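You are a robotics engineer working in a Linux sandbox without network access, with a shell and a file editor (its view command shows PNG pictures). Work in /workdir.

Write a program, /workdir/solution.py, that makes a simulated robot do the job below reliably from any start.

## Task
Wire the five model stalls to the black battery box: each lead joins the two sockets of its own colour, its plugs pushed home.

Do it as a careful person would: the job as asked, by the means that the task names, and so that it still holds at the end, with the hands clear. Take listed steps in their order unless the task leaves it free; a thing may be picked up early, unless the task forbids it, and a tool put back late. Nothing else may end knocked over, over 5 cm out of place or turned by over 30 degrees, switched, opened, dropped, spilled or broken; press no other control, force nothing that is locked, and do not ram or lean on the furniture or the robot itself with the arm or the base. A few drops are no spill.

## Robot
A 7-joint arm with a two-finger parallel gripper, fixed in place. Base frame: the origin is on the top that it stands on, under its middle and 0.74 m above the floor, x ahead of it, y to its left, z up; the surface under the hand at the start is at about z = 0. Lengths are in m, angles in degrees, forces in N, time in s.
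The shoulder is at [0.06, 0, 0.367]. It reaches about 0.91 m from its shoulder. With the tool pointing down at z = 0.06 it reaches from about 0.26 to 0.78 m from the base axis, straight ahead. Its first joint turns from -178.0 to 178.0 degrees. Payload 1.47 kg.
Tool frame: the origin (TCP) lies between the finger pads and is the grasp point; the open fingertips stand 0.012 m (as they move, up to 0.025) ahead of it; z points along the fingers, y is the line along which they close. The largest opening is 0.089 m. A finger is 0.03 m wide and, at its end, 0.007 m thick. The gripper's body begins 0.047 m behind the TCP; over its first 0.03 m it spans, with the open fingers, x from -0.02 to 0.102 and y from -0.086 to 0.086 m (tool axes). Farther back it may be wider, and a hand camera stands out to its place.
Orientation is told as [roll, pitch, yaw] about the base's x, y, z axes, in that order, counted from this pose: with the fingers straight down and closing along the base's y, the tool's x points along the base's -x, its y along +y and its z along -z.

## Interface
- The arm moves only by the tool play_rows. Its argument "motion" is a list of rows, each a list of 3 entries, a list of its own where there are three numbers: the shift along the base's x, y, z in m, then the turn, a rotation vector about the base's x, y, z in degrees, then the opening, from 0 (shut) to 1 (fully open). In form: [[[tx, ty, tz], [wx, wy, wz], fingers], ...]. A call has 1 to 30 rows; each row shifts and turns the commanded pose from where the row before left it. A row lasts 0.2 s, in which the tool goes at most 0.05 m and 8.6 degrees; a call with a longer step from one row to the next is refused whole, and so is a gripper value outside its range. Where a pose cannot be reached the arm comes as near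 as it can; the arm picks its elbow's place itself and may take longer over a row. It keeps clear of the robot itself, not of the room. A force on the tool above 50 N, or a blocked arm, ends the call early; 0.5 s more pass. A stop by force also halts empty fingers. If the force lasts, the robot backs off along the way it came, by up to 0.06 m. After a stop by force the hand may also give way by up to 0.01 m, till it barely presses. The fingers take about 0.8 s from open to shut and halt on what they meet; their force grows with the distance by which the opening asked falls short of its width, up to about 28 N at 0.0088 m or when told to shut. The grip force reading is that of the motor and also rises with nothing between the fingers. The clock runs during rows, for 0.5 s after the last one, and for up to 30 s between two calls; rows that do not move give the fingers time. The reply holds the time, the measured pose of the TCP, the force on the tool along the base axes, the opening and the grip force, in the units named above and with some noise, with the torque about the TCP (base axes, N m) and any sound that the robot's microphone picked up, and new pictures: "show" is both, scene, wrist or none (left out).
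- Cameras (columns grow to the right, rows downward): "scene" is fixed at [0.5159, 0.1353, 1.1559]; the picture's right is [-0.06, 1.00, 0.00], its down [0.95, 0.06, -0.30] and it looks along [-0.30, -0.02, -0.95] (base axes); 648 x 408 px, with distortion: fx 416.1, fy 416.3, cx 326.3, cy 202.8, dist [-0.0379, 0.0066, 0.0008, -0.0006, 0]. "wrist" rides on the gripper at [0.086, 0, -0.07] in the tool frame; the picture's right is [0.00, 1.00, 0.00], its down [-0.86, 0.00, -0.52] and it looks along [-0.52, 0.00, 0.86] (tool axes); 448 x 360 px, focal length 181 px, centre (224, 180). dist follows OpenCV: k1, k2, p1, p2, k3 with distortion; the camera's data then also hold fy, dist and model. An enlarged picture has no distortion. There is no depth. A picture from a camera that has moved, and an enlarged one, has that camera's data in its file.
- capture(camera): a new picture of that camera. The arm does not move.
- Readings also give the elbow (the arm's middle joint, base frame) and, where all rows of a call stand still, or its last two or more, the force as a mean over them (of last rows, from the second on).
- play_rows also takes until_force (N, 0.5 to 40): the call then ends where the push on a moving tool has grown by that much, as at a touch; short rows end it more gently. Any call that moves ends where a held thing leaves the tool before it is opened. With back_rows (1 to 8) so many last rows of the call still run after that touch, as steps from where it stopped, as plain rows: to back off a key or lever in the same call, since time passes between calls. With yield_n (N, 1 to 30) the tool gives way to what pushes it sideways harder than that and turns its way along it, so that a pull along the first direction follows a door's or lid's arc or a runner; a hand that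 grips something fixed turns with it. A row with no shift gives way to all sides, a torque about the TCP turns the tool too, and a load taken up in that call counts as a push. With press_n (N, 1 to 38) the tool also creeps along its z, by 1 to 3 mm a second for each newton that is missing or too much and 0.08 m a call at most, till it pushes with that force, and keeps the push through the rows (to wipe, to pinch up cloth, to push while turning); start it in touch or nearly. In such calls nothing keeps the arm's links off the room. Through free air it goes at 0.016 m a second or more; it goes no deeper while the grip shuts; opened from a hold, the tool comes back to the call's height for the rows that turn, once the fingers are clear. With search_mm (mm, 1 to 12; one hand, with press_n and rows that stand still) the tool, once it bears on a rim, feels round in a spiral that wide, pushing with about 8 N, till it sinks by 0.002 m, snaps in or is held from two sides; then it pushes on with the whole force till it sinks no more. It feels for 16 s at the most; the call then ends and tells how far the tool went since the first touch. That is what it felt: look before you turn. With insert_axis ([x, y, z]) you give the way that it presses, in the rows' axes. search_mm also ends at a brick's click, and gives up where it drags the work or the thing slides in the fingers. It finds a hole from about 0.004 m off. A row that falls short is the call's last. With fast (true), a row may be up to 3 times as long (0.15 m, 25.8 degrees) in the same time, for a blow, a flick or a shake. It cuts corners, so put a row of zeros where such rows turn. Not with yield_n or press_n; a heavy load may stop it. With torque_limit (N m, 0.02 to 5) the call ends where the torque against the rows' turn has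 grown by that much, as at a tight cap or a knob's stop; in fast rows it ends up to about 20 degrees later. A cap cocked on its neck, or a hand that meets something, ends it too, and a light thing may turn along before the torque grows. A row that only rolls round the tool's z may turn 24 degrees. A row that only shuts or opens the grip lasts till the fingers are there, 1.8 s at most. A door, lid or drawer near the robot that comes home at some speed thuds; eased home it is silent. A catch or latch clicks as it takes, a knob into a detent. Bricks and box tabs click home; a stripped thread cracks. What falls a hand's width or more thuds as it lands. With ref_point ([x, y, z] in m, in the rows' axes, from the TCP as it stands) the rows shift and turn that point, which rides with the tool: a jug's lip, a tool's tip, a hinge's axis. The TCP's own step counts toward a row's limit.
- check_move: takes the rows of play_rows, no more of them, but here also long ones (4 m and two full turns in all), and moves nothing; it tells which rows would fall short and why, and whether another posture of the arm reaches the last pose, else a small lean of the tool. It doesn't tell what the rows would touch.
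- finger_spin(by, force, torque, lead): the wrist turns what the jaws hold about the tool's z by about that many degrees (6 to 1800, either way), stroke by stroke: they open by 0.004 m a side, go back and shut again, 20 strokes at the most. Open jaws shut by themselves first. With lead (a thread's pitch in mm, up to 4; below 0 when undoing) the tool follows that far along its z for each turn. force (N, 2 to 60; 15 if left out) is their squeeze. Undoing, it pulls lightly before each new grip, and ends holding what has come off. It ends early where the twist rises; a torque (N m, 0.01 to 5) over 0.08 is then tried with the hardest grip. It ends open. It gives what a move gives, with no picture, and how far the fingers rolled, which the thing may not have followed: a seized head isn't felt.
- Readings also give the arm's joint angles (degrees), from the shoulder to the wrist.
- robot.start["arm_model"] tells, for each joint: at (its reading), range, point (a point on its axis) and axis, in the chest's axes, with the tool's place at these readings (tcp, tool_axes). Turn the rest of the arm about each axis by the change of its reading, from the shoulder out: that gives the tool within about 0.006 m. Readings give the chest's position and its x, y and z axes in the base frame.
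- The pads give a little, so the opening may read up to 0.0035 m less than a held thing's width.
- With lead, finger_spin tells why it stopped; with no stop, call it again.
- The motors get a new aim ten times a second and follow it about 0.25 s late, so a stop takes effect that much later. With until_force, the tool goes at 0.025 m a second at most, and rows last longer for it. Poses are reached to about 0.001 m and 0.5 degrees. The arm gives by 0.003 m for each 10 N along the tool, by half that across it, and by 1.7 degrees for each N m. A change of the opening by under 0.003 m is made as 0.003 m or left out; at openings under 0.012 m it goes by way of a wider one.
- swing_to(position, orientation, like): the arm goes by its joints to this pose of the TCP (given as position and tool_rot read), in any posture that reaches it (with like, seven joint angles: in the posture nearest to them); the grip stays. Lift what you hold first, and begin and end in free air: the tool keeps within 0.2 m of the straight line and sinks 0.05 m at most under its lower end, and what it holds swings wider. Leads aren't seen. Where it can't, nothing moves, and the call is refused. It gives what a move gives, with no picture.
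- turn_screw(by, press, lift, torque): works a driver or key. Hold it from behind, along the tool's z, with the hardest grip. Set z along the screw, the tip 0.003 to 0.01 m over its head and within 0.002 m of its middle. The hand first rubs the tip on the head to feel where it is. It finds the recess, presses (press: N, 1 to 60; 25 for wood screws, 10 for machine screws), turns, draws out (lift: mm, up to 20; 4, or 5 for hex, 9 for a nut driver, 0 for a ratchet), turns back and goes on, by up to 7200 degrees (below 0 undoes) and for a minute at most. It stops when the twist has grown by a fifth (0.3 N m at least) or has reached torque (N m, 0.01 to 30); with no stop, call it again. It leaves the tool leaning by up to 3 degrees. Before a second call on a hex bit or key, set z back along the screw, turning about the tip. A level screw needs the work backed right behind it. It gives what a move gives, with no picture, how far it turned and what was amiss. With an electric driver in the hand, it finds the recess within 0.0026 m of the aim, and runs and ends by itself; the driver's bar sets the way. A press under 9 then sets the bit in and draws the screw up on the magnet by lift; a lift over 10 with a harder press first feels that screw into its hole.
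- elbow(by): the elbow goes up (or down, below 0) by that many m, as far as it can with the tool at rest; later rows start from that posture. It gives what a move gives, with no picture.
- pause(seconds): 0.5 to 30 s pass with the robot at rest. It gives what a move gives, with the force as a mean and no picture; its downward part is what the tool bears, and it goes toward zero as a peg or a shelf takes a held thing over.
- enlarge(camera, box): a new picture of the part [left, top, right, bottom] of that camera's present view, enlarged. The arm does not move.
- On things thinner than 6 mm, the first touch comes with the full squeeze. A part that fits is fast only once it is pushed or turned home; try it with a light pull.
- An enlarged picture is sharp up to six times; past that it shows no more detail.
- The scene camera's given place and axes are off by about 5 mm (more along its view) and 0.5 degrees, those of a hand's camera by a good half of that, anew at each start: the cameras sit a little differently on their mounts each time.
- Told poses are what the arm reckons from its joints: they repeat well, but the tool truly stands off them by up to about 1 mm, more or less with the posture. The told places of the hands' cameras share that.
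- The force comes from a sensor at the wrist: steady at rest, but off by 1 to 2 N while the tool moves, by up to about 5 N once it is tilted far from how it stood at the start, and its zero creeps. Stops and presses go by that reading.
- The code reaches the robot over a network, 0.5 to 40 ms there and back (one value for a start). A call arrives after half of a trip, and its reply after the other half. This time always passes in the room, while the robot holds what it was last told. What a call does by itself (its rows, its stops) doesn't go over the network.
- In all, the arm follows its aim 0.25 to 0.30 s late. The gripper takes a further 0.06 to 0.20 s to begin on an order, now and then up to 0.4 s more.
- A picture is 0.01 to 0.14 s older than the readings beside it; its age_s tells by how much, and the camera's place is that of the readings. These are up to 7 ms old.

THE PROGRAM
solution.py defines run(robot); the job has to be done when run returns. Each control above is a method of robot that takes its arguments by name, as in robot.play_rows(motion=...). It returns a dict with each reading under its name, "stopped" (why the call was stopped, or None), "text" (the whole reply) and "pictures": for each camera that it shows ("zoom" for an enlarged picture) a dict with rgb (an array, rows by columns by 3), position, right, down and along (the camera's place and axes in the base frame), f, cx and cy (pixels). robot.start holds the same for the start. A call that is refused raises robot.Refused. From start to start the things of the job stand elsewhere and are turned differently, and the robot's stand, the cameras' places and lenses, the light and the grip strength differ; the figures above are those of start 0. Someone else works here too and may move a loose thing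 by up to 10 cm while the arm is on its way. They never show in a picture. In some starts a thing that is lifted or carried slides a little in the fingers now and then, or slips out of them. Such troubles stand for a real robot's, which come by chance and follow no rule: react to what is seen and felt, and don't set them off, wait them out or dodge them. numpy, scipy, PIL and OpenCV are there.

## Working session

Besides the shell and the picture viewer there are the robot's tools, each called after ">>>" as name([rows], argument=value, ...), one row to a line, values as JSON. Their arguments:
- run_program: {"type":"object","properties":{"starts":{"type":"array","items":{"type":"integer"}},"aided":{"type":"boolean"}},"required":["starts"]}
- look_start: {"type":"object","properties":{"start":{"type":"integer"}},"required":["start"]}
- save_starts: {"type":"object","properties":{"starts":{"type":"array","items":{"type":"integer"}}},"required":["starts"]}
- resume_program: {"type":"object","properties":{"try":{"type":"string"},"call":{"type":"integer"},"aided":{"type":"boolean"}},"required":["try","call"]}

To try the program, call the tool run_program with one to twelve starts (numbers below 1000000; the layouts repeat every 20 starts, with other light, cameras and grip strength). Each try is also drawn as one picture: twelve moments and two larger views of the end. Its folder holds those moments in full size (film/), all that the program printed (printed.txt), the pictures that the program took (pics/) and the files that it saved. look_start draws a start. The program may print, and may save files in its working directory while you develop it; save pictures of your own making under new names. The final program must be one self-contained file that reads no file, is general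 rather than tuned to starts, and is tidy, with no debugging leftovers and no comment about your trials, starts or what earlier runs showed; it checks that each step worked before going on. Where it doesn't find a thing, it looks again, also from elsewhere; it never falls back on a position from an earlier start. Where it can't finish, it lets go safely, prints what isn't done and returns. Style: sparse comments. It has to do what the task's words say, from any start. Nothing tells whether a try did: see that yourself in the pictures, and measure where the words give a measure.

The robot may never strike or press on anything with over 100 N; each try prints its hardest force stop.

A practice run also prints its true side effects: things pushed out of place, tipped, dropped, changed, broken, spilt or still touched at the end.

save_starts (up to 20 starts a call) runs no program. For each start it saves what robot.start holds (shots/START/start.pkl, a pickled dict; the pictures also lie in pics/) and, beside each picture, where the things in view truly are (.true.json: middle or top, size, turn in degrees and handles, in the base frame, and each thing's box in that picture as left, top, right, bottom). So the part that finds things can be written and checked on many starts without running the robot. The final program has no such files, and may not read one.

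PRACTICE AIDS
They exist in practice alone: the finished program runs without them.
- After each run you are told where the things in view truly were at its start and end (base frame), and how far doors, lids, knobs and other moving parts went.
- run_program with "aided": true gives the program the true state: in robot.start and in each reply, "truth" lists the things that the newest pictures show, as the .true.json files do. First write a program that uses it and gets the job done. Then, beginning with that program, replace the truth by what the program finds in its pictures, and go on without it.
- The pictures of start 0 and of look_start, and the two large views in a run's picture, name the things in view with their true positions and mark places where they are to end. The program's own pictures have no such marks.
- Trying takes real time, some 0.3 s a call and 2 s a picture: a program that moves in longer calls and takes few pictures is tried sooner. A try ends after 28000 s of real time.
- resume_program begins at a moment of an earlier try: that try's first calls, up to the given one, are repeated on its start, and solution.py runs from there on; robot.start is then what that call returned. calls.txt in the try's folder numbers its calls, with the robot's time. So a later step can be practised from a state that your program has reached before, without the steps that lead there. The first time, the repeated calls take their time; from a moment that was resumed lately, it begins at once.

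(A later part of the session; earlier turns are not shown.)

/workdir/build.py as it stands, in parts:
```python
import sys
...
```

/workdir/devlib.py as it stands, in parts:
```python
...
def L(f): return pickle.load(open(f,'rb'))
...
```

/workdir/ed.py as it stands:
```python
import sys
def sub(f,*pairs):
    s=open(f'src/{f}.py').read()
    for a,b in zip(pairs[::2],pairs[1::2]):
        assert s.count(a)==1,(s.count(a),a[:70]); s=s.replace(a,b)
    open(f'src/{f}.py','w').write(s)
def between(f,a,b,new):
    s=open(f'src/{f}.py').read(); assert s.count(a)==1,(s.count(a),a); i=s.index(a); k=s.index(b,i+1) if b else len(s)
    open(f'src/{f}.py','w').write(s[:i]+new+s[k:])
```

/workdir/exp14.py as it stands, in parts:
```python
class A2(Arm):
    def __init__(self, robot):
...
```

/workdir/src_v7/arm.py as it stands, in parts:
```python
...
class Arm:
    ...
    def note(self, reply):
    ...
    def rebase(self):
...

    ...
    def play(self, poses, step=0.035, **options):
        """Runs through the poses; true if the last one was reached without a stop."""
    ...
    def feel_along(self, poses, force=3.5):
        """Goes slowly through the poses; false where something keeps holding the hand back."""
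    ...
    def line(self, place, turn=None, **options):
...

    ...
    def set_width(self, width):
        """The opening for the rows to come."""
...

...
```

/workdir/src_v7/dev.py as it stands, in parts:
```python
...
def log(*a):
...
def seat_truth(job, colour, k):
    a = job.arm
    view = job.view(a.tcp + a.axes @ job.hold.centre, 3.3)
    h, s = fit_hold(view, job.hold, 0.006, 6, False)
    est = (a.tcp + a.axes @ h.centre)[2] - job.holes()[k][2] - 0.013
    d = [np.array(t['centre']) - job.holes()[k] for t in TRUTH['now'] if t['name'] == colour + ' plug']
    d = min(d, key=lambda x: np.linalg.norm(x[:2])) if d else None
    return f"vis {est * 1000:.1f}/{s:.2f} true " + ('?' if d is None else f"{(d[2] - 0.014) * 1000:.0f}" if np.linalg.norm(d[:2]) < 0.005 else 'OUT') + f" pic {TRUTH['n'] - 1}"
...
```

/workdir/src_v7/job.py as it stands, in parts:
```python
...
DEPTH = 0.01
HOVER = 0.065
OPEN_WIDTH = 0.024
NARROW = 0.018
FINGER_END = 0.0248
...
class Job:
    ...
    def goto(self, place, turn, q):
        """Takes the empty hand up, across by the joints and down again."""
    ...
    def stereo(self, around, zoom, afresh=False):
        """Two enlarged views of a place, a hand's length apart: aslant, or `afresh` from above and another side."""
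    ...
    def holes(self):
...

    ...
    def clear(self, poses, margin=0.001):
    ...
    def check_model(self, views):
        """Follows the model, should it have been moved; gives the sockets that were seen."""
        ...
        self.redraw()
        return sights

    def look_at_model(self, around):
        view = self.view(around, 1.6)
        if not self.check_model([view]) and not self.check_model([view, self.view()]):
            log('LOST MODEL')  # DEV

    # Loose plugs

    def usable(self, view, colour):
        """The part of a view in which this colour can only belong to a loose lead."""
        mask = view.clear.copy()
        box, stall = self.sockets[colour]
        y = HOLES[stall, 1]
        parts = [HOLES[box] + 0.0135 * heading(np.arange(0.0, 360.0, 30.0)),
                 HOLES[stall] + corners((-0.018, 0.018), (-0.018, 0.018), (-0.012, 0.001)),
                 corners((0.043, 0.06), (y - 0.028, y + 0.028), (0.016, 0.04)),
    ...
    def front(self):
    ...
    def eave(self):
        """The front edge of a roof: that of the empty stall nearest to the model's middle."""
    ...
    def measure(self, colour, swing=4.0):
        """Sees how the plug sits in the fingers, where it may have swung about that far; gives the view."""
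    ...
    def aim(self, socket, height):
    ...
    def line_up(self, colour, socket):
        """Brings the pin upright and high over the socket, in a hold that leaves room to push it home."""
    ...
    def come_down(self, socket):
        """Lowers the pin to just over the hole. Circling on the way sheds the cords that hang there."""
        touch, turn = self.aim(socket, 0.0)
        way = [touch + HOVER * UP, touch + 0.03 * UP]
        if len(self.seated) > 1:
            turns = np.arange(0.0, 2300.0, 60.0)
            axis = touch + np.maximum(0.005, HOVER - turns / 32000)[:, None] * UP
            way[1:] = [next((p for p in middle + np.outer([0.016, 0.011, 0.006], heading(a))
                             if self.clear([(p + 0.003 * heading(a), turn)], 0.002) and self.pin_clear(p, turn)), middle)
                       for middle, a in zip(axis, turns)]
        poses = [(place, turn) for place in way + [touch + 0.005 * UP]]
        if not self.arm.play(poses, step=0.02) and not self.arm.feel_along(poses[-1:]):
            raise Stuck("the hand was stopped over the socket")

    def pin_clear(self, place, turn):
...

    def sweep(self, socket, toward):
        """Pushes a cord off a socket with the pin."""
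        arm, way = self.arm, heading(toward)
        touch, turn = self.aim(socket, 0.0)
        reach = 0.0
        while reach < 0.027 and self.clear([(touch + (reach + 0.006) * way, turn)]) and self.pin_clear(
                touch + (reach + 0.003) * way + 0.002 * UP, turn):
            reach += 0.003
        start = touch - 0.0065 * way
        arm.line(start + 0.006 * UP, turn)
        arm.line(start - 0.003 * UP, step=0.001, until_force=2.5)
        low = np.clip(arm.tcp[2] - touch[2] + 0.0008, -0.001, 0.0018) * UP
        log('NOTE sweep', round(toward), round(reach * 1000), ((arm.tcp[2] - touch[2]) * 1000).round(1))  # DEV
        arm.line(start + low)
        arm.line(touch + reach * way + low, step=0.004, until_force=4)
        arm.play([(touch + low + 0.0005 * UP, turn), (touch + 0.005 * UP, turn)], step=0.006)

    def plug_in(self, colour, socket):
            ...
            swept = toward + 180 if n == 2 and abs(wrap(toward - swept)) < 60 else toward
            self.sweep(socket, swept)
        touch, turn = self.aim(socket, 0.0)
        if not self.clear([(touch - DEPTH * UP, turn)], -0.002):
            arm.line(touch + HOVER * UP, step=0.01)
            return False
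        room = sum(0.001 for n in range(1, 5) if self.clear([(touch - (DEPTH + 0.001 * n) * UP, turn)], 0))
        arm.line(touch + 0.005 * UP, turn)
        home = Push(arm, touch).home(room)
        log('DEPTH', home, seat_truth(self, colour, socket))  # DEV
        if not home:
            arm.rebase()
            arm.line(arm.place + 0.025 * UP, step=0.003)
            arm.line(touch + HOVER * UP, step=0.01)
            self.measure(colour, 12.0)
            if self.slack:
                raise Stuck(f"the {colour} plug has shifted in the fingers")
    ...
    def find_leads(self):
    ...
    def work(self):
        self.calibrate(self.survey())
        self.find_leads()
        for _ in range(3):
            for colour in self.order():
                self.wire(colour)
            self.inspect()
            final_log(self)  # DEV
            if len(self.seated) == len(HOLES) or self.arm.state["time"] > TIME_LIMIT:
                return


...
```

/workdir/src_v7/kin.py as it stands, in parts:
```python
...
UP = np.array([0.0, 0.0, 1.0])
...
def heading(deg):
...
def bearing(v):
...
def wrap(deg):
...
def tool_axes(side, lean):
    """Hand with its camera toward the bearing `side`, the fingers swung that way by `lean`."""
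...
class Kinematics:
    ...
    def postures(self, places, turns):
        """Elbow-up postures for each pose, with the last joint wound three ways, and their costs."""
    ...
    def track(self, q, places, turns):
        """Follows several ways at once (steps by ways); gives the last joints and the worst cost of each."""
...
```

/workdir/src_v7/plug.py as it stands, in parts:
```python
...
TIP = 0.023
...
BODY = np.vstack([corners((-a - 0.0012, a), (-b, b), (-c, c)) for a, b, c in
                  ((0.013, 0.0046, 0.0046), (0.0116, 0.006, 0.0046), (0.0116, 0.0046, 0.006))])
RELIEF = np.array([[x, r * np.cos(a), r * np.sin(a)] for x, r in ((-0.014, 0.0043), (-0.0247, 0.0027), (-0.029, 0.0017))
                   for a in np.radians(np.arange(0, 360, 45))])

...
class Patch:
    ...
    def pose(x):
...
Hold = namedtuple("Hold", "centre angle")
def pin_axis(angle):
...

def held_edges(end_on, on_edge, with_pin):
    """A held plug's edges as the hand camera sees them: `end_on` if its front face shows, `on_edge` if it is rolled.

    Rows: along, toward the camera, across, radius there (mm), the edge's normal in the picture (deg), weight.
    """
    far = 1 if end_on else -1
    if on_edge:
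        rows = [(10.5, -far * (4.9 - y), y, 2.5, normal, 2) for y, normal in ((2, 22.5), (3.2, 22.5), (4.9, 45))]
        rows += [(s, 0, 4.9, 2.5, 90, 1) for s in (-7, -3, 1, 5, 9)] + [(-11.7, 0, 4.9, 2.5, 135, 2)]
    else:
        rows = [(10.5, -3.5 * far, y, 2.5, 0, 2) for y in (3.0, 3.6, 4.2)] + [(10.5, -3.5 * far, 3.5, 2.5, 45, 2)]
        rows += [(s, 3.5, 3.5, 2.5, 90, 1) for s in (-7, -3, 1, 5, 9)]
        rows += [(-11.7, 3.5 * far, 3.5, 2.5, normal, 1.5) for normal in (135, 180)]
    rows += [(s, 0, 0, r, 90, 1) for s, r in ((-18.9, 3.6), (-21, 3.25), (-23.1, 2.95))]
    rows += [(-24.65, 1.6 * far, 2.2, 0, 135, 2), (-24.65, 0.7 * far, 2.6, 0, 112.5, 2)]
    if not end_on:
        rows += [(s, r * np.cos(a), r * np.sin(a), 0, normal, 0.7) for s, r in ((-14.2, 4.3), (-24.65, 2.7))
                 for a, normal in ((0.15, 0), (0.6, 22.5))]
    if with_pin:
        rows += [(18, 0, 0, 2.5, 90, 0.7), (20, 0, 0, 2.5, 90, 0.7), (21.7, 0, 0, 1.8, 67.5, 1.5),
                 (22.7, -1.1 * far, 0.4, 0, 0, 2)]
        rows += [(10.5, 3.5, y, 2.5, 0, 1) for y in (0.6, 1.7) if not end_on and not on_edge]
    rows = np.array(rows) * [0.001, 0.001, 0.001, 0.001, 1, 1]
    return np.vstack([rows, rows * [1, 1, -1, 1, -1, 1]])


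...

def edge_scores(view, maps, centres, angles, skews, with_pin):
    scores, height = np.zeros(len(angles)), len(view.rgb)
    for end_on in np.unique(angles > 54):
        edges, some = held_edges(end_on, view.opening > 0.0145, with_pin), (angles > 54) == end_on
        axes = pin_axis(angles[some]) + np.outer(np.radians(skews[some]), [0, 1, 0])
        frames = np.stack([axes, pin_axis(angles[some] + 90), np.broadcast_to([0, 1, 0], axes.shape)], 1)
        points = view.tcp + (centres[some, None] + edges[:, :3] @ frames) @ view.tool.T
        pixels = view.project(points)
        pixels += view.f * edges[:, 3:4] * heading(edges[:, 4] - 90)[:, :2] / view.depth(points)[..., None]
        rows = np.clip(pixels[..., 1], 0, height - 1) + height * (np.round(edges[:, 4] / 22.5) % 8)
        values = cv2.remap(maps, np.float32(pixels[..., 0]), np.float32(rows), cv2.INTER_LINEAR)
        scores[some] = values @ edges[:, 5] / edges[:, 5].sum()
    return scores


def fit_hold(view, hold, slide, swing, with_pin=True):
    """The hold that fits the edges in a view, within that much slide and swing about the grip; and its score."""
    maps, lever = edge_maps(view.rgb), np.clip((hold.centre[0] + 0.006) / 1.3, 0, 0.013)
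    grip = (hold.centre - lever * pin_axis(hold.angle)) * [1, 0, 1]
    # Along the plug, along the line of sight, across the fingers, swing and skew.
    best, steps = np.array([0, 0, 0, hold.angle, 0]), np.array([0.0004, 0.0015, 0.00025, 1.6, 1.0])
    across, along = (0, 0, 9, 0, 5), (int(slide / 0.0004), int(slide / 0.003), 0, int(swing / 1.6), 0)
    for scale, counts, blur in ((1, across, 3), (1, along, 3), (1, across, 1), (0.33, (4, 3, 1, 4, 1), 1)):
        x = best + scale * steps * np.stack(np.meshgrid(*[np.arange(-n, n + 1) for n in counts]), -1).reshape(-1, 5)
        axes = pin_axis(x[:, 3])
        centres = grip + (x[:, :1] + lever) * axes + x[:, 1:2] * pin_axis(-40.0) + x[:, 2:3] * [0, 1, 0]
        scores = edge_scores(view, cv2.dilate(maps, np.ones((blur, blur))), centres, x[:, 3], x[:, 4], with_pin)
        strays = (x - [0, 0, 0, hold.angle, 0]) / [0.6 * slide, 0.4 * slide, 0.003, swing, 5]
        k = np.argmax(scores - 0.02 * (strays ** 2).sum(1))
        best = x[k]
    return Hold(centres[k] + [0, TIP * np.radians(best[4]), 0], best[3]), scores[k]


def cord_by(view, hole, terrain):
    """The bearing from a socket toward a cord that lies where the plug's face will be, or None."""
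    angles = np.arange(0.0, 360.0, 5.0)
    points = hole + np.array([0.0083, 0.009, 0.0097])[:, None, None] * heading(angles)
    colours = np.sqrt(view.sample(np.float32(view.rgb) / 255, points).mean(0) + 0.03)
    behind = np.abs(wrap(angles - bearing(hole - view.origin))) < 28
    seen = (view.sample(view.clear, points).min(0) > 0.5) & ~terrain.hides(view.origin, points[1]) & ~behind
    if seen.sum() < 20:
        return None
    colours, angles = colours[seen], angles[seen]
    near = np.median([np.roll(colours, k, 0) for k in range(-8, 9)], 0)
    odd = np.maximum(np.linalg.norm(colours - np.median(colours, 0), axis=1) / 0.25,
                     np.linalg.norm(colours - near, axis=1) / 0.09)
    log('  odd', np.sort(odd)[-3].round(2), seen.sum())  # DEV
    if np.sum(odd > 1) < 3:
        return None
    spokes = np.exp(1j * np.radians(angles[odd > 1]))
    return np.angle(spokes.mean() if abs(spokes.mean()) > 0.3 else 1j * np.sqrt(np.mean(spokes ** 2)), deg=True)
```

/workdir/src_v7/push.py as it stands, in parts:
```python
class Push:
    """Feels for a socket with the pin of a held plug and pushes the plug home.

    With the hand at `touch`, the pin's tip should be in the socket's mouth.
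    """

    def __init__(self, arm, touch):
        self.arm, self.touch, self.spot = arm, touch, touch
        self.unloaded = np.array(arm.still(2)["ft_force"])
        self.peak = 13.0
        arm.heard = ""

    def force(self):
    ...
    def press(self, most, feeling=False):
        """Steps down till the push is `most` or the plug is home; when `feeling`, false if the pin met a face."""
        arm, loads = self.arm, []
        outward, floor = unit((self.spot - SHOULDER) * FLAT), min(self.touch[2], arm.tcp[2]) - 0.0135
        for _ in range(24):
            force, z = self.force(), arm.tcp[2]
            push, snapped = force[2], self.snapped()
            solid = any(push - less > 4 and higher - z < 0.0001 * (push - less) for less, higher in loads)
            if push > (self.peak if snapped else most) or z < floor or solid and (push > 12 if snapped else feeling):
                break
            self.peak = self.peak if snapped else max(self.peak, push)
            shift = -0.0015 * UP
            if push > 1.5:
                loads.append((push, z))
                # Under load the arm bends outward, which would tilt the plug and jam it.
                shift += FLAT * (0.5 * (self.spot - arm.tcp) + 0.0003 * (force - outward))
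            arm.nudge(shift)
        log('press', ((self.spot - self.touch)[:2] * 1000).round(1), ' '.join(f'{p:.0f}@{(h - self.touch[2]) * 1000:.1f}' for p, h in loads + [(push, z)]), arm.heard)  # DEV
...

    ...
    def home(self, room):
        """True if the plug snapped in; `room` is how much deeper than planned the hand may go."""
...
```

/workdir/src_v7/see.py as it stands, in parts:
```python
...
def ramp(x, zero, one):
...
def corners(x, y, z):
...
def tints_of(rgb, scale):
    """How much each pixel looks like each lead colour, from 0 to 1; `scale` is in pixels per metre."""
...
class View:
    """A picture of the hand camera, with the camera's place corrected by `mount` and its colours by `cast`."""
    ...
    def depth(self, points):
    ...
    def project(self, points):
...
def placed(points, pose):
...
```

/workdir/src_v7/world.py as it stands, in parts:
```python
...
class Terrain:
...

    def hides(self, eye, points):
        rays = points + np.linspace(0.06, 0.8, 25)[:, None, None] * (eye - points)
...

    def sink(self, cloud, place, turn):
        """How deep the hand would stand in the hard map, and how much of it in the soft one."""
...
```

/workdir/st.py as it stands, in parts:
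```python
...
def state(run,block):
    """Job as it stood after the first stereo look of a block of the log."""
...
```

```bash
cd /workdir && cat > e6.py <<'E'
exec(open('ed.py').read())
between('plug','def cord_by(',None,'''def cord_by(view, hole, hold, colours):
    """The bearing from a socket toward a cord that lies where the held plug's face will be, or None.

    A cord that hangs higher in the line of sight looks too wide to count.
    """
    free, frame = view.clear.copy(), np.array([pin_axis(hold.angle), [0, 1, 0], pin_axis(hold.angle + 90)])
    for part in (BODY, PIN):
        outline = view.project(view.tcp + (hold.centre + part @ frame) @ view.tool.T)
        cv2.fillConvexPoly(free, cv2.convexHull(np.int32(outline)), 0.0)
    toward, offset, level, bend = (a.reshape(-1, 1) for a in np.meshgrid(
        np.arange(0.0, 360.0, 5.0), np.arange(0, 0.0065, 0.0004), (0.0017, 0.005), (-20, -10, 0, 10, 20)))
    along = np.linspace(-0.014, 0.014, 21)
    points = hole + level[..., None] * UP + (offset + bend * along ** 2)[..., None] * heading(toward)
    points += along[:, None] * heading(toward + 90)
    pixels = view.project(points)
    across = view.f * heading(bearing(np.gradient(pixels, axis=1)) + 90)[..., :2] / view.depth(points)[..., None]
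    lines = np.float32([pixels + d * across for d in (-0.0008, 0.0008, -0.0024, 0.0024)])

    def read(image):
        return np.split(np.array([cv2.remap(image, *cv2.split(line), cv2.INTER_LINEAR) for line in lines]), 2)

    seen, tints = np.min(read(free), (0, 1)), tints_of(view.rgb, 0)
    weights = seen * ramp(np.linalg.norm(np.subtract(*read(np.float32(view.rgb))), axis=-1).min(0), 25, 55)
    scores = np.zeros(len(toward))
    for inner, outer in (read(tints[c]) for c in colours):
        scores = np.maximum(scores, np.sum(weights * ramp(inner.min(0) - outer.max(0), 0, 1), 1) / (seen.sum(1) + 2))
    log('  odd', scores.max().round(2), offset[scores.argmax()] * 1000)  # DEV
    return toward[scores.argmax(), 0] if scores.max() > 0.36 else None
''')
sub('plug','RELIEF = np.array([[x, r * np.cos(a), r * np.sin(a)] for x, r in ((-0.014, 0.0043), (-0.0247, 0.0027), (-0.029, 0.0017))\n                   for a in np.radians(np.arange(0, 360, 45))])',
 'PIN = corners((0.013, TIP), (-0.0025, 0.0025), (-0.0025, 0.0025))\nRELIEF = np.array([[x, r * np.cos(a), r * np.sin(a)] for a in np.radians(np.arange(0, 360, 45))\n                   for x, r in ((-0.014, 0.0043), (-0.0247, 0.0027), (-0.029, 0.0017))])',
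 'def held_edges(end_on, on_edge, with_pin):','def held_edges(end_on, on_edge):',
 '''    if with_pin:
        rows += [(18, 0, 0, 2.5, 90, 0.7), (20, 0, 0, 2.5, 90, 0.7), (21.7, 0, 0, 1.8, 67.5, 1.5),
                 (22.7, -1.1 * far, 0.4, 0, 0, 2)]
        rows += [(10.5, 3.5, y, 2.5, 0, 1) for y in (0.6, 1.7) if not end_on and not on_edge]
''','''    rows += [(18, 0, 0, 2.5, 90, 0.7), (20, 0, 0, 2.5, 90, 0.7), (21.7, 0, 0, 1.8, 67.5, 1.5),
             (22.7, -1.1 * far, 0.4, 0, 0, 2)]
    rows += [(10.5, 3.5, y, 2.5, 0, 1) for y in (0.6, 1.7) if not end_on and not on_edge]
''','angles, skews, with_pin):','angles, skews):','view.opening > 0.0145, with_pin)','view.opening > 0.0145)',
 'slide, swing, with_pin=True):','slide, swing):','x[:, 4], with_pin)','x[:, 4])')
between('world','    def hides(','    def sink(','')
sub('push','''    With the hand at `touch`, the pin's tip should be in the socket's mouth.
''','''    With the hand at `touch`, the pin's tip should be in the socket's mouth. The push ends at `least` newtons or more.
''','def __init__(self, arm, touch):\n        self.arm, self.touch, self.spot = arm, touch, touch','def __init__(self, arm, touch, least):\n        self.arm, self.touch, self.spot = arm, touch, touch',
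 'self.peak = 13.0','self.least, self.peak = least, least + 1',
 "            if push > (self.peak if snapped else most) or z < floor or solid and (push > 12 if snapped else feeling):\n",
 "            if z < floor or (push > (self.least if solid else self.peak) if snapped else push > most or solid and feeling):\n")
between('job','    def sweep(','        touch, turn = self.aim(socket, 0.0)\n        if not self.clear([(touch - DEPTH * UP, turn)], -0.002)','''    def skim(self, touch, turn, way, most):
        """The hand's place when the pin has skimmed from the socket along a way, as far as there is room."""
        steps = 0
        while steps < round(most / 0.003) and self.clear([(touch + 0.003 * (steps + 2) * way, turn)]):
            if not self.pin_clear(touch + 0.003 * (steps + 1) * way + 0.002 * UP, turn):
                break
            steps += 1
        return touch + 0.003 * steps * way

    def sweep(self, socket, toward, run_up):
        """Pushes a cord off a socket with the pin, which starts `run_up` before the hole and returns that high."""
        arm, way, high = self.arm, heading(toward), run_up * UP
        touch, turn = self.aim(socket, 0.0)
        start, end = self.skim(touch, turn, -way, run_up), self.skim(touch, turn, way, 0.03)
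        arm.play([(place, turn) for place in (touch + high, start + high, start + 0.005 * UP)], step=0.008)
        arm.line(start - 0.003 * UP, step=0.001, until_force=2.5)
        low = np.clip(arm.tcp[2] - touch[2] + 0.0008, -0.001, 0.0018) * UP
        log('NOTE sweep', round(toward), f'{np.linalg.norm(start - touch) * 1000:.0f}+{np.linalg.norm(end - touch) * 1000:.0f}', ((arm.tcp[2] - touch[2]) * 1000).round(1))  # DEV
        arm.line(start + low)
        arm.line(end + low, step=0.004, until_force=4)
        arm.play([(place, turn) for place in (arm.place + high, touch + high, touch + 0.005 * UP)], step=0.008)

    def uncover(self, colour, socket):
        """Sweeps the other leads' cords off a socket; false if one stays there."""
        bearings = []
        while True:
            view = self.measure(colour)
            self.track([view], 0.004)
            toward = cord_by(view, self.holes()[socket], self.hold, self.moved - {colour})
            if toward is None or len(bearings) == 4:
                return toward is None
            if len(bearings) == 1:
                # A cord that has sprung back may stay on the other side.
                self.sweep(socket, toward + 180 * (abs(wrap(toward - bearings[0])) < 90), 0.012)
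            else:
                self.sweep(socket, toward, 0.006)
            bearings.append(toward)

    def plug_in(self, colour, socket):
        """From anywhere over the model; true if the plug is home, else the hand is up again with it."""
        arm = self.arm
        self.line_up(colour, socket)
        self.come_down(socket)
        bare = self.uncover(colour, socket)
''')
sub('job','Push(arm, touch).home(room)','Push(arm, touch, 12.0 if bare else 22.0).home(room)',
 '    # Loose plugs\n','''    def make_room(self):
        """Slides a model that stands close to the robot a little away, so that no cord will lean on the stand."""
        arm, out, turn = self.arm, heading(self.front()), tool_axes(self.front(), -15.0)
        way, touch = min(ROOMY - self.pose[0], 0.038), self.eave() - turn @ [0.0155, 0, 0.008]
        ready = touch - 0.012 * out
        q, cost = arm.kin.postures(ready[None], turn[None])
        if way < 0.01 or np.isinf(cost.min()):
            return
        arm.set_width(0.03)
        if self.goto(ready + 0.04 * UP, turn, q[cost.argmin(), 0]) and arm.feel_along([(ready, turn)]):
            arm.line(touch + (way + 0.002) * out, step=0.004, until_force=18)
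            self.pose = self.pose + max((arm.tcp - touch) @ out, 0) * out
            log('NOTE slide', round(way * 1000), round((arm.tcp - touch) @ out * 1000), arm.state['ft_force'])  # DEV
            arm.line(arm.tcp - 0.012 * out)
        self.check_model(self.stereo(placed(np.array([-0.03, 0, 0]), self.pose), 1.8))

    # Loose plugs
''','        self.find_leads()\n        for _','        self.make_room()\n        self.find_leads()\n        for _',
 'HOVER = 0.065\n','HOVER = 0.065\nROOMY = 0.3\n')
sub('dev','fit_hold(view, job.hold, 0.006, 6, False)','fit_hold(view, job.hold, 0.006, 6)')
E
python3 e6.py && python3 build.py && cat > cb4.py <<'E'
exec(open('ov.py').read().split("\nif __"+"name__")[0])
S=[]; log=lambda *a:S.append(a[1:])
for d in L('cords.pkl'):
    v=View.__new__(View); v.__dict__=dict(d['v'])
    r,b,_=d['name'].split('/'); B=open(f"runs/0{35 if int(r)>20 else 24}_start{r}/log.txt").read().split('=====')[1:int(b)+2]
    t=cord_by(v,d['hole'],Hold(*d['hold']),{x.split()[0] for x in B}-{B[-1].split()[0]})
    if S[-1][0]>.3: print(d['name'],f'{S[-1][0]:.2f} d{S[-1][1][0]:.0f}',t,end=' | ')
E
time python3 cb4.py
```

```text
1866 lines
22/6/97 0.84 d6 330.0 | 22/8/122 0.86 d5 250.0 | 22/9/137 0.62 d5 180.0 | 23/7/106 0.79 d5 165.0 | 25/6/95 0.89 d4 295.0 | 25/6/96 0.86 d5 295.0 | 25/6/97 0.83 d5 295.0 | 25/6/98 0.83 d5 295.0 | 25/9/140 0.40 d6 310.0 | 25/9/141 0.40 d6 310.0 | 25/9/142 0.45 d6 310.0 | 25/9/143 0.43 d6 310.0 | 26/9/147 0.73 d4 325.0 | 26/9/148 0.60 d4 335.0 | 26/9/149 0.89 d5 35.0 | 26/9/150 0.82 d6 35.0 | 28/2/41 0.42 d2 140.0 | 28/4/69 0.36 d4 None | 28/9/136 0.35 d0 None | 28/9/137 0.34 d6 None | 28/9/138 0.36 d6 300.0 | 28/9/139 0.32 d6 None | 29/9/132 0.50 d6 310.0 | 29/9/133 0.49 d6 310.0 | 29/9/134 0.49 d6 310.0 | 32/6/95 0.44 d3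 310.0 | 32/7/112 0.83 d6 320.0 | 32/7/115 0.84 d4 315.0 | 32/8/125 0.88 d6 270.0 | 32/9/142 0.80 d6 205.0 | 37/6/94 0.43 d3 145.0 | 37/6/95 0.42 d2 310.0 | 37/6/96 0.43 d3 305.0 | 37/6/97 0.43 d5 280.0 | 37/7/111 0.62 d5 280.0 | 37/7/112 0.74 d6 280.0 | 37/7/113 0.74 d6 280.0 | 37/7/114 0.70 d5 280.0 | 38/9/133 0.50 d6 310.0 | 38/9/134 0.68 d6 330.0 | 38/9/135 0.67 d6 330.0 | 39/5/84 0.34 d0 None | 39/9/138 0.72 d4 190.0 | 40/7/107 0.59 d6 280.0 | 40/7/108 0.36 d4 None | 40/7/110 0.34 d6 None | 1/8/111 0.55 d6 160.0 | 1/8/112 0.36 d6 None | 1/10/140 0.86 d5 235.0 | 1/11/155 0.54 d2 335.0 | 1/11/156 0.54 d2 325.0 | 1/11/157 0.46 d2 335.0 | 1/11/158 0.46 d1 335.0 | 11/7/114 0.81 d4 85.0 | 15/5/87 0.78 d1 50.0 | 15/5/88 0.37 d2 50.0 | 15/5/90 0.37 d0 50.0 | 4/8/126 0.39 d6 190.0 | 7/3/56 0.32 d2 None | 
real	0m38.632s
user	0m34.246s
sys	0m5.021s
```

```bash
cd /workdir && python3 - <<'E'
exec(open('ed.py').read())
sub('plug','def cord_by(view, hole, hold, colours):\n    """The bearing from a socket toward a cord that lies where the held plug\'s face will be, or None.','def cord_by(view, hole, reach, hold, colours):\n    """The bearing from a hole toward a cord of these colours that passes within `reach` of it, or None.','np.arange(0, 0.0065, 0.0004)','np.arange(0, reach, 0.0004)')
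sub('job','cord_by(view, self.holes()[socket], self.hold, self.moved - {colour})','cord_by(view, self.holes()[socket], 0.0054 if bearings else 0.0066, self.hold, self.moved - {colour})')
E
echo "TIME_LIMIT = 10" > smoke2.py; python3 build.py smoke2.py
```

```text
1867 lines
```

>>> run_program(starts=[42,52,46], aided=true)

```text
start 42: the program ran to its end; ended at 62 s after 40 calls; force stops 0; side effects: none; picture: runs/038_start42/film.png
truly, at the start (base frame, m): red lead middle [0.281, 0.415, 0.016]; red plug middle [0.159, 0.436, 0.02], turned -90.0 degrees; red plug middle [0.159, 0.394, 0.02], turned -90.0 degrees; yellow lead middle [0.271, -0.153, 0.016]; yellow plug middle [0.148, -0.142, 0.02], turned -85.0 degrees; yellow plug middle [0.152, -0.184, 0.02], turned -85.0 degrees; green lead middle [0.278, -0.237, 0.016]; green plug middle [0.155, -0.226, 0.02], turned -85.0 degrees; green plug middle [0.159, -0.268, 0.02], turned -85.0 degrees; blue lead middle [0.281, 0.495, 0.016]; blue plug middle [0.159, 0.516, 0.02], turned -90.0 degrees; blue plug middle [0.159, 0.474, 0.02], turned -90.0 degrees; white lead middle [0.281, 0.335, 0.016]; white plug middle [0.159, 0.356, 0.02], turned -90.0 degrees; white plug middle [0.159, 0.314, 0.02], turned -90.0 degrees; wide lead board middle [0.255, 0.415, 0.007], turned -90.0 degrees
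truly, at the end (base frame, m): red lead middle [0.281, 0.415, 0.016]; red plug middle [0.159, 0.436, 0.02], turned -90.0 degrees; red plug middle [0.159, 0.394, 0.02], turned -90.0 degrees; yellow lead middle [0.271, -0.153, 0.016]; green lead middle [0.278, -0.237, 0.016]; blue lead middle [0.281, 0.495, 0.016]; blue plug middle [0.159, 0.516, 0.02], turned -90.0 degrees; blue plug middle [0.159, 0.474, 0.02], turned -90.0 degrees; white lead middle [0.281, 0.335, 0.016]; white plug middle [0.159, 0.356, 0.02], turned -90.0 degrees; white plug middle [0.159, 0.314, 0.02], turned -90.0 degrees; model stall street middle [0.238, 0.102, 0.04], turned -90.0 degrees; wide lead board middle [0.255, 0.415, 0.007], turned -90.0 degrees
Not wired: white, red, yellow, green, blue

start 52: the program ran to its end; ended at 60 s after 40 calls; force stops 0; side effects: none; picture: runs/038_start52/film.png
truly, at the start (base frame, m): red lead middle [0.275, 0.424, 0.016]; red plug middle [0.155, 0.396, 0.02], turned -86.0 degrees; yellow lead middle [0.286, -0.163, 0.016]; yellow plug middle [0.168, -0.129, 0.02], turned -96.0 degrees; yellow plug middle [0.163, -0.17, 0.02], turned -96.0 degrees; green lead middle [0.277, -0.246, 0.016]; green plug middle [0.159, -0.212, 0.02], turned -96.0 degrees; green plug middle [0.154, -0.254, 0.02], turned -96.0 degrees; blue lead middle [0.27, 0.504, 0.016]; blue plug middle [0.147, 0.518, 0.02], turned -86.0 degrees; blue plug middle [0.15, 0.476, 0.02], turned -86.0 degrees; white lead middle [0.28, 0.344, 0.016]; white plug middle [0.157, 0.358, 0.02], turned -86.0 degrees; white plug middle [0.16, 0.316, 0.02], turned -86.0 degrees; wide lead board middle [0.249, 0.423, 0.007], turned -86.0 degrees; model stall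 street middle [0.233, 0.09, 0.04], turned -88.0 degrees
truly, at the end (base frame, m): red lead middle [0.275, 0.424, 0.016]; red plug middle [0.152, 0.438, 0.02], turned -86.0 degrees; red plug middle [0.155, 0.396, 0.02], turned -86.0 degrees; yellow lead middle [0.286, -0.163, 0.016]; yellow plug middle [0.168, -0.129, 0.02], turned -96.0 degrees; yellow plug middle [0.163, -0.17, 0.02], turned -96.0 degrees; green lead middle [0.277, -0.246, 0.016]; green plug middle [0.159, -0.212, 0.02], turned -96.0 degrees; green plug middle [0.154, -0.254, 0.02], turned -96.0 degrees; blue lead middle [0.27, 0.504, 0.016]; blue plug middle [0.147, 0.518, 0.02], turned -86.0 degrees; blue plug middle [0.15, 0.476, 0.02], turned -86.0 degrees; white lead middle [0.28, 0.344, 0.016]; white plug middle [0.157, 0.358, 0.02], turned -86.0 degrees; white plug middle [0.16, 0.316, 0.02], turned -86.0 degrees; model stall street middle [0.235, 0.089, 0.04], turned -88.0 degrees
Not wired: white, red, yellow, green, blue

start 46: the program ran to its end; ended at 62 s after 40 calls; force stops 0; side effects: none; picture: runs/038_start46/film.png
truly, at the start (base frame, m): red lead middle [0.34, 0.285, 0.016]; red plug middle [0.217, 0.289, 0.02], turned -82.0 degrees; red plug middle [0.223, 0.248, 0.02], turned -82.0 degrees; yellow lead middle [0.353, -0.282, 0.016]; yellow plug middle [0.231, -0.261, 0.02], turned -90.0 degrees; yellow plug middle [0.231, -0.303, 0.02], turned -90.0 degrees; green lead middle [0.352, -0.366, 0.016]; green plug middle [0.231, -0.345, 0.02], turned -90.0 degrees; green plug middle [0.231, -0.387, 0.02], turned -90.0 degrees; blue lead middle [0.33, 0.364, 0.016]; blue plug middle [0.206, 0.369, 0.02], turned -82.0 degrees; blue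 plug middle [0.212, 0.327, 0.02], turned -82.0 degrees; white lead middle [0.351, 0.205, 0.016]; white plug middle [0.228, 0.21, 0.02], turned -82.0 degrees; white plug middle [0.233, 0.169, 0.02], turned -82.0 degrees; wide lead board middle [0.315, 0.281, 0.007], turned -82.0 degrees
truly, at the end (base frame, m): red lead middle [0.34, 0.285, 0.016]; red plug middle [0.217, 0.289, 0.02], turned -82.0 degrees; yellow lead middle [0.353, -0.282, 0.016]; yellow plug middle [0.231, -0.261, 0.02], turned -90.0 degrees; yellow plug middle [0.231, -0.303, 0.02], turned -90.0 degrees; green lead middle [0.352, -0.366, 0.016]; green plug middle [0.231, -0.345, 0.02], turned -90.0 degrees; green plug middle [0.231, -0.387, 0.02], turned -90.0 degrees; blue lead middle [0.33, 0.364, 0.016]; blue plug middle [0.206, 0.369, 0.02], turned -82.0 degrees; blue plug middle [0.212, 0.327, 0.02], turned -82.0 degrees; white lead middle [0.351, 0.205, 0.016]; model stall street middle [0.269, -0.053, 0.04], turned -91.0 degrees; narrow lead board middle [0.327, -0.324, 0.007], turned -90.0 degrees
Not wired: white, red, yellow, green, blue
```

```bash
cd /workdir; for r in runs/038_*; do echo $r; grep -A12 "^sockets" $r/log.txt | cut -c1-170; grep -m2 -A0 "^track" $r/log.txt; done
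```

```text
runs/038_start42
sockets {'white': (3, 5), 'red': (2, 9), 'yellow': (1, 8), 'green': (4, 7), 'blue': (0, 6)}
  # 15 swing  20.0 [0.2532, 0.1013, 0.2497] [ 27 -35  -5 159   3  69  22] 0.0888 [0.7, 0.5, -0.3] g 0.0  
  # 16 play_  21.4 [0.2535, 0.1011, 0.1181] [ 29  -9  -6 167   8  36  16] 0.0297 [0.6, 0.3, -0.2] g 0.0  
  # 17 play_ {'until_force': 3.5} 23.7 [0.253, 0.1014, 0.0782] [ 31   2  -6 167  16  25  10] 0.0297 [0.8, 0.4, -0.1] g 0.2  
  # 18 play_ {'until_force': 18} 25.7 [0.2676, 0.1008, 0.0781] [ 30   4  -6 164  15  27   9] 0.0297 [0.8, 0.6, -0.3] g 0.0  stopped in row 7: the force on the tool change
NOTE slide 38 2 [0.8, 0.6, -0.3]
  # 19 play_  26.5 [0.2545, 0.1011, 0.0778] [ 31   2  -5 167  15  25  10] 0.0297 [1.0, 0.5, -0.2] g 0.0  
  # 20 play_  28.1 [0.2538, 0.1013, 0.2495] [ 26 -35  -4 159   4  69  21] 0.0888 [0.5, 0.8, -0.1] g 0.0  
  # 21 swing  29.5 [0.3303, 0.1934, 0.2704] [ 35 -23   1 149   0  54 -10] 0.0888 [0.2, 0.1, 0.1] g 0.0  
  # 22 play_  30.6 [0.2731, 0.2498, 0.27] [ 40 -24   9 150   4  54   1] 0.0888 [0.2, 0.1, 0.0] g 0.1  
  # pic 6
  # 24 play_  32.4 [0.3868, 0.1365, 0.2695] [ 29 -18  -6 146  -2  53 -20] 0.0888 [0.2, 0.2, 0.1] g 0.1  
  # pic 7
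track [0, 1, 2, 3, 4, 6, 7, 8, 9, 0, 1, 2, 3, 4, 5, 6, 7, 8, 9] 19 [ 1.8 -0.3  0.4] merr[ 1.3 -1.1] 0.3 at [0.238, 0.102]
--
track [1, 2, 3, 4, 6, 7, 8, 9, 1, 2, 3, 4, 6, 7, 8, 9] 16 [ 0.5 -0.1  0.1] merr[ 1.8 -1.2] 0.3 at [0.238, 0.102]
runs/038_start46
sockets {'white': (3, 5), 'red': (2, 9), 'yellow': (1, 8), 'green': (4, 7), 'blue': (0, 6)}
  # 15 swing  20.7 [0.2866, -0.0543, 0.2498] [-16 -30   5 156   0  68 -10] 0.0888 [-0.1, -0.2, 0.3] g 0.2  
  # 16 play_  22.1 [0.2858, -0.0534, 0.1177] [-17  -6   6 164  -3  37  -7] 0.0296 [-0.2, -0.1, 0.2] g 0.1  
  # 17 play_ {'until_force': 3.5} 24.2 [0.2858, -0.0541, 0.078] [-18   4   5 164  -7  27  -4] 0.0296 [-0.4, 0.0, 0.4] g 0.0  
  # 18 play_ {'until_force': 18} 26.3 [0.2986, -0.0539, 0.078] [-17   6   5 161  -7  28  -4] 0.0296 [0.1, -0.1, 0.2] g 0.0  stopped in row 7: the force on the tool change
NOTE slide 32 1 [0.1, -0.1, 0.2]
  # 19 play_  27.0 [0.2873, -0.0539, 0.0779] [-17   5   5 164  -7  27  -4] 0.0296 [-0.1, -0.1, 0.1] g 0.1  
  # 20 play_  28.6 [0.2863, -0.0535, 0.2498] [-15 -30   4 156  -1  68 -10] 0.0888 [0.1, 0.1, 0.6] g 0.1  
  # 21 swing  29.7 [0.3873, -0.0958, 0.2706] [-16 -21   0 148   0  54  -1] 0.0888 [0.0, 0.3, 0.4] g 0.0  
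  # 22 play_  30.9 [0.407, -0.0174, 0.2702] [-11 -20   8 146   3  53  10] 0.0888 [-0.2, 0.1, 0.2] g 0.1  
  # pic 6
  # 24 play_  32.5 [0.3658, -0.173, 0.2702] [-21 -19  -8 146  -4  53 -12] 0.0888 [0.2, 0.0, 0.6] g 0.1  
  # pic 7
track [1, 2, 3, 4, 5, 6, 7, 8, 9, 0, 1, 2, 3, 5, 6, 7, 8, 9] 18 [1.8 0.1 0.9] merr[ 1.3 -0.4] -0.4 at [0.269, -0.053]
--
track [0, 1, 2, 3, 4, 5, 6, 7, 8, 9, 0, 1, 2, 3, 4, 6, 7, 8, 9] 19 [-0.2 -0.2 -1.1] merr[ 1.1 -0.6] -0.4 at [0.269, -0.053]
runs/038_start52
sockets {'white': (3, 5), 'red': (2, 9), 'yellow': (1, 8), 'green': (4, 7), 'blue': (0, 6)}
  # 15 swing  19.7 [0.2513, 0.0904, 0.2495] [ 26 -36  -5 160   2  70  19] 0.0888 [-0.2, 0.0, 0.1] g 0.0  
  # 16 play_  21.1 [0.2511, 0.0906, 0.1177] [ 28 -10  -6 169   7  36  14] 0.0295 [-0.6, 0.1, 0.2] g 0.0  
  # 17 play_ {'until_force': 3.5} 23.2 [0.252, 0.0909, 0.078] [ 29   2  -6 168  14  25   9] 0.0295 [-0.1, -0.5, 0.1] g 0.0  
  # 18 play_ {'until_force': 18} 25.1 [0.264, 0.0906, 0.0778] [ 28   3  -6 165  12  26   9] 0.0295 [-0.1, -0.2, 0.2] g 0.0  stopped in row 7: the force on the tool change
NOTE slide 38 1 [-0.1, -0.2, 0.2]
  # 19 play_  25.8 [0.252, 0.0906, 0.0777] [ 29   2  -6 168  13  25   9] 0.0295 [0.2, 0.3, 0.4] g 0.0  
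  # 20 play_  27.4 [0.2515, 0.0898, 0.2497] [ 24 -36  -4 160   3  70  19] 0.0888 [-0.3, -0.2, 0.2] g 0.0  
  # 21 swing  28.7 [0.3304, 0.1768, 0.2703] [ 34 -25   0 151   0  54 -12] 0.0888 [0.1, 0.0, 0.1] g 0.0  
  # 22 play_  29.8 [0.273, 0.2328, 0.2695] [ 39 -27   8 152   4  55  -1] 0.0888 [0.0, 0.1, 0.0] g 0.1  
  # pic 6
  # 24 play_  32.2 [0.3863, 0.1203, 0.2703] [ 28 -20  -8 146  -3  53 -22] 0.0888 [-0.1, 0.1, 0.1] g 0.1  
  # pic 7
track [0, 1, 2, 3, 4, 6, 7, 8, 9, 0, 1, 2, 3, 4, 5, 6, 7, 8, 9] 19 [ 1.6  0.2 -0.6] merr[0.5 1. ] -0.5 at [0.235, 0.089]
--
track [1, 2, 3, 4, 6, 7, 8, 9, 1, 2, 3, 4, 5, 6, 7, 8, 9] 17 [-0.2 -0.4 -1.2] merr[0.3 0.5] -0.6 at [0.235, 0.089]
```

```bash
cd /workdir && cat > exp14.py <<'E'

class A2(Arm):
    def __init__(self, robot):
        self.robot = robot; self.grip, self.heard = 0.03 / 0.0887, ""; self.note(robot.start); self.rebase()
def run(robot):
    arm = A2(robot); out = heading(0.0); x0 = arm.tcp[0]
    for d, step, f in ((0.014, 0.001, 12), (0.004, 0.001, 12), (0.006, 0.001, 16), (0.006, 0.001, 20), (0.006, 0.002, 20), (0.006, 0.002, 25), (0.006, 0.001, 30)):
        ok = arm.line(arm.place + d * out, step=step, until_force=f)
        print(d, step, f, ok, round((arm.tcp[0] - x0) * 1000, 1), round((arm.place[0] - x0) * 1000, 1), arm.state['ft_force'], arm.state.get('heard'))
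E
python3 build.py exp14.py
```

```text
1875 lines
```

>>> resume_program(try="038_start42", call=17, aided=true)

```text
start 42: the program ran to its end; ended at 38 s after 7 calls; force stops 0; side effects: stall street is still touched; picture: runs/039_start42/film.png
truly, at the start (base frame, m): red lead middle [0.281, 0.415, 0.016]; red plug middle [0.159, 0.436, 0.02], turned -90.0 degrees; red plug middle [0.159, 0.394, 0.02], turned -90.0 degrees; yellow lead middle [0.271, -0.153, 0.016]; yellow plug middle [0.148, -0.142, 0.02], turned -85.0 degrees; yellow plug middle [0.152, -0.184, 0.02], turned -85.0 degrees; green lead middle [0.278, -0.237, 0.016]; green plug middle [0.155, -0.226, 0.02], turned -85.0 degrees; green plug middle [0.159, -0.268, 0.02], turned -85.0 degrees; blue lead middle [0.281, 0.495, 0.016]; blue plug middle [0.159, 0.516, 0.02], turned -90.0 degrees; blue plug middle [0.159, 0.474, 0.02], turned -90.0 degrees; white lead middle [0.281, 0.335, 0.016]; white plug middle [0.159, 0.356, 0.02], turned -90.0 degrees; white plug middle [0.159, 0.314, 0.02], turned -90.0 degrees; wide lead board middle [0.255, 0.415, 0.007], turned -90.0 degrees
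truly, at the end (base frame, m): red lead middle [0.281, 0.415, 0.016]; red plug middle [0.159, 0.436, 0.02], turned -90.0 degrees; red plug middle [0.159, 0.394, 0.02], turned -90.0 degrees; yellow lead middle [0.271, -0.153, 0.016]; yellow plug middle [0.148, -0.142, 0.02], turned -85.0 degrees; yellow plug middle [0.152, -0.184, 0.02], turned -85.0 degrees; green lead middle [0.278, -0.237, 0.016]; green plug middle [0.155, -0.226, 0.02], turned -85.0 degrees; green plug middle [0.159, -0.268, 0.02], turned -85.0 degrees; blue lead middle [0.281, 0.495, 0.016]; blue plug middle [0.159, 0.516, 0.02], turned -90.0 degrees; blue plug middle [0.159, 0.474, 0.02], turned -90.0 degrees; white lead middle [0.281, 0.335, 0.016]; white plug middle [0.159, 0.356, 0.02], turned -90.0 degrees; white plug middle [0.159, 0.314, 0.02], turned -90.0 degrees; model stall street middle [0.261, 0.102, 0.04], turned -90.0 degrees
0.014 0.001 12 True 12.9 14.0 [-2.4, 1.9, 1.0] None
0.004 0.001 12 True 13.0 18.0 [-9.4, 3.8, 4.5] None
0.006 0.001 16 False 15.9 15.9 [-13.5, 3.0, 7.1] None
0.006 0.001 20 True 22.4 21.9 [-13.1, 0.9, 8.1] None
0.006 0.002 20 True 29.1 27.9 [-12.7, 1.2, 7.9] None
0.006 0.002 25 True 34.2 33.9 [-14.9, 0.3, 11.6] None
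0.006 0.001 30 True 39.2 39.9 [-17.6, 0.8, 13.4] None
```

```bash
cd /workdir && python3 - <<'E'
exec(open('ed.py').read())
sub('job','arm.line(touch + (way + 0.002) * out, step=0.004, until_force=18)','arm.line(touch + (way + 0.006) * out + 0.004 * UP, step=0.0012, until_force=28)',
'max((arm.tcp - touch) @ out, 0) * out','np.array([*out[:2], 0]) * max((arm.tcp - touch) @ out, 0)','self.pose = self.pose + ','self.pose += ')
E
grep -n "self.pose +=" src/job.py; python3 build.py smoke2.py
```

```text
245:            self.pose += np.array([*out[:2], 0]) * max((arm.tcp - touch) @ out, 0)
1867 lines
```

>>> run_program(starts=[52,46], aided=true)

```text
start 52: the program ran to its end; ended at 63 s after 41 calls; force stops 0; side effects: none; picture: runs/040_start52/film.png
truly, at the start (base frame, m): red lead middle [0.275, 0.424, 0.016]; red plug middle [0.155, 0.396, 0.02], turned -86.0 degrees; yellow lead middle [0.286, -0.163, 0.016]; yellow plug middle [0.168, -0.129, 0.02], turned -96.0 degrees; yellow plug middle [0.163, -0.17, 0.02], turned -96.0 degrees; green lead middle [0.277, -0.246, 0.016]; green plug middle [0.159, -0.212, 0.02], turned -96.0 degrees; green plug middle [0.154, -0.254, 0.02], turned -96.0 degrees; blue lead middle [0.27, 0.504, 0.016]; blue plug middle [0.147, 0.518, 0.02], turned -86.0 degrees; blue plug middle [0.15, 0.476, 0.02], turned -86.0 degrees; white lead middle [0.28, 0.344, 0.016]; white plug middle [0.157, 0.358, 0.02], turned -86.0 degrees; white plug middle [0.16, 0.316, 0.02], turned -86.0 degrees; wide lead board middle [0.249, 0.423, 0.007], turned -86.0 degrees; model stall street middle [0.233, 0.09, 0.04], turned -88.0 degrees
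truly, at the end (base frame, m): red lead middle [0.275, 0.424, 0.016]; red plug middle [0.152, 0.438, 0.02], turned -86.0 degrees; red plug middle [0.155, 0.396, 0.02], turned -86.0 degrees; yellow lead middle [0.286, -0.163, 0.016]; yellow plug middle [0.168, -0.129, 0.02], turned -96.0 degrees; yellow plug middle [0.163, -0.17, 0.02], turned -96.0 degrees; green lead middle [0.277, -0.246, 0.016]; green plug middle [0.159, -0.212, 0.02], turned -96.0 degrees; green plug middle [0.154, -0.254, 0.02], turned -96.0 degrees; blue lead middle [0.27, 0.504, 0.016]; blue plug middle [0.147, 0.518, 0.02], turned -86.0 degrees; blue plug middle [0.15, 0.476, 0.02], turned -86.0 degrees; white lead middle [0.28, 0.344, 0.016]; white plug middle [0.157, 0.358, 0.02], turned -86.0 degrees; white plug middle [0.16, 0.316, 0.02], turned -86.0 degrees; model stall street middle [0.268, 0.09, 0.04], turned -88.0 degrees
Not wired: white, red, yellow, green, blue

start 46: the program ran to its end; ended at 68 s after 41 calls; force stops 0; side effects: none; picture: runs/040_start46/film.png
truly, at the start (base frame, m): red lead middle [0.34, 0.285, 0.016]; red plug middle [0.217, 0.289, 0.02], turned -82.0 degrees; red plug middle [0.223, 0.248, 0.02], turned -82.0 degrees; yellow lead middle [0.353, -0.282, 0.016]; yellow plug middle [0.231, -0.261, 0.02], turned -90.0 degrees; yellow plug middle [0.231, -0.303, 0.02], turned -90.0 degrees; green lead middle [0.352, -0.366, 0.016]; green plug middle [0.231, -0.345, 0.02], turned -90.0 degrees; green plug middle [0.231, -0.387, 0.02], turned -90.0 degrees; blue lead middle [0.33, 0.364, 0.016]; blue plug middle [0.206, 0.369, 0.02], turned -82.0 degrees; blue plug middle [0.212, 0.327, 0.02], turned -82.0 degrees; white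 lead middle [0.351, 0.205, 0.016]; white plug middle [0.228, 0.21, 0.02], turned -82.0 degrees; white plug middle [0.233, 0.169, 0.02], turned -82.0 degrees; wide lead board middle [0.315, 0.281, 0.007], turned -82.0 degrees
truly, at the end (base frame, m): red lead middle [0.34, 0.285, 0.016]; red plug middle [0.217, 0.289, 0.02], turned -82.0 degrees; yellow lead middle [0.353, -0.282, 0.016]; yellow plug middle [0.231, -0.261, 0.02], turned -90.0 degrees; yellow plug middle [0.231, -0.303, 0.02], turned -90.0 degrees; green lead middle [0.352, -0.366, 0.016]; green plug middle [0.231, -0.345, 0.02], turned -90.0 degrees; green plug middle [0.231, -0.387, 0.02], turned -90.0 degrees; blue lead middle [0.33, 0.364, 0.016]; blue plug middle [0.206, 0.369, 0.02], turned -82.0 degrees; blue plug middle [0.212, 0.327, 0.02], turned -82.0 degrees; white lead middle [0.351, 0.205, 0.016]; model stall street middle [0.296, -0.054, 0.04], turned -91.0 degrees; narrow lead board middle [0.327, -0.324, 0.007], turned -90.0 degrees
Not wired: white, red, yellow, green, blue
```

```bash
cd /workdir; for r in runs/040_*; do echo $r; grep -A8 "^sockets" $r/log.txt | tail -5| cut -c1-170; grep -m2 -A0 "^track" $r/log.txt; done
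```

```text
runs/040_start46
  # 18 play_ {'until_force': 28} 30.9 [0.3156, -0.0532, 0.081] [-16   8   5 157  -6  31  -4] 0.0296 [-10.5, 0.5, 5.1] g 0.0  
  # 19 play_ {'until_force': 28} 33.9 [0.3285, -0.0532, 0.0818] [-16   9   5 155  -6  32  -4] 0.0296 [-13.4, 1.2, 8.5] g 0.1  
NOTE slide 32 30 [-13.4, 1.2, 8.5]
  # 20 play_  34.7 [0.3167, -0.0514, 0.0819] [-16   7   5 158  -6  30  -4] 0.0296 [-0.3, 0.2, 0.4] g 0.1  
  # 21 play_  36.3 [0.3163, -0.0514, 0.25] [-15 -23   5 151   0  67  -9] 0.0888 [0.0, 0.1, 0.0] g 0.0  
track [1, 2, 3, 4, 5, 6, 7, 8, 9, 0, 1, 2, 3, 5, 6, 7, 8, 9] 18 [-0.9  0.4 -2.2] merr[1.4 0.2] -0.5 at [0.296, -0.054]
--
track [0, 1, 2, 3, 4, 5, 6, 7, 8, 9, 0, 1, 2, 3, 4, 6, 7, 8, 9] 19 [-0.4 -0.1  0.1] merr[1. 0.] -0.5 at [0.296, -0.054]
runs/040_start52
  # 18 play_ {'until_force': 28} 29.8 [0.2799, 0.0893, 0.0807] [ 28   5  -7 162  11  28   8] 0.0295 [-14.2, 1.9, 8.4] g 0.1  
  # 19 play_ {'until_force': 28} 33.8 [0.3004, 0.0894, 0.0827] [ 27   7  -8 159  10  30   8] 0.0295 [-14.0, 1.3, 8.8] g 0.0  
NOTE slide 38 37 [-14.0, 1.3, 8.8]
  # 20 play_  34.5 [0.2892, 0.0878, 0.0829] [ 27   5  -8 162  11  28   8] 0.0295 [-0.2, -0.3, 0.2] g 0.0  
  # 21 play_  36.1 [0.2882, 0.0869, 0.2509] [ 26 -28  -8 154   0  68  17] 0.0888 [0.1, 0.2, 0.1] g 0.0  
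track [1, 2, 3, 4, 5, 6, 7, 8, 9, 0, 1, 2, 3, 5, 6, 7, 8, 9] 18 [-1.5 -0.6  0.1] merr[0.7 0.2] -0.4 at [0.268, 0.09]
--
track [1, 2, 3, 4, 6, 7, 8, 9, 1, 2, 3, 4, 5, 6, 7, 8, 9] 17 [-0.2  0.   0.2] merr[0.5 0.2] -0.4 at [0.268, 0.09]
```

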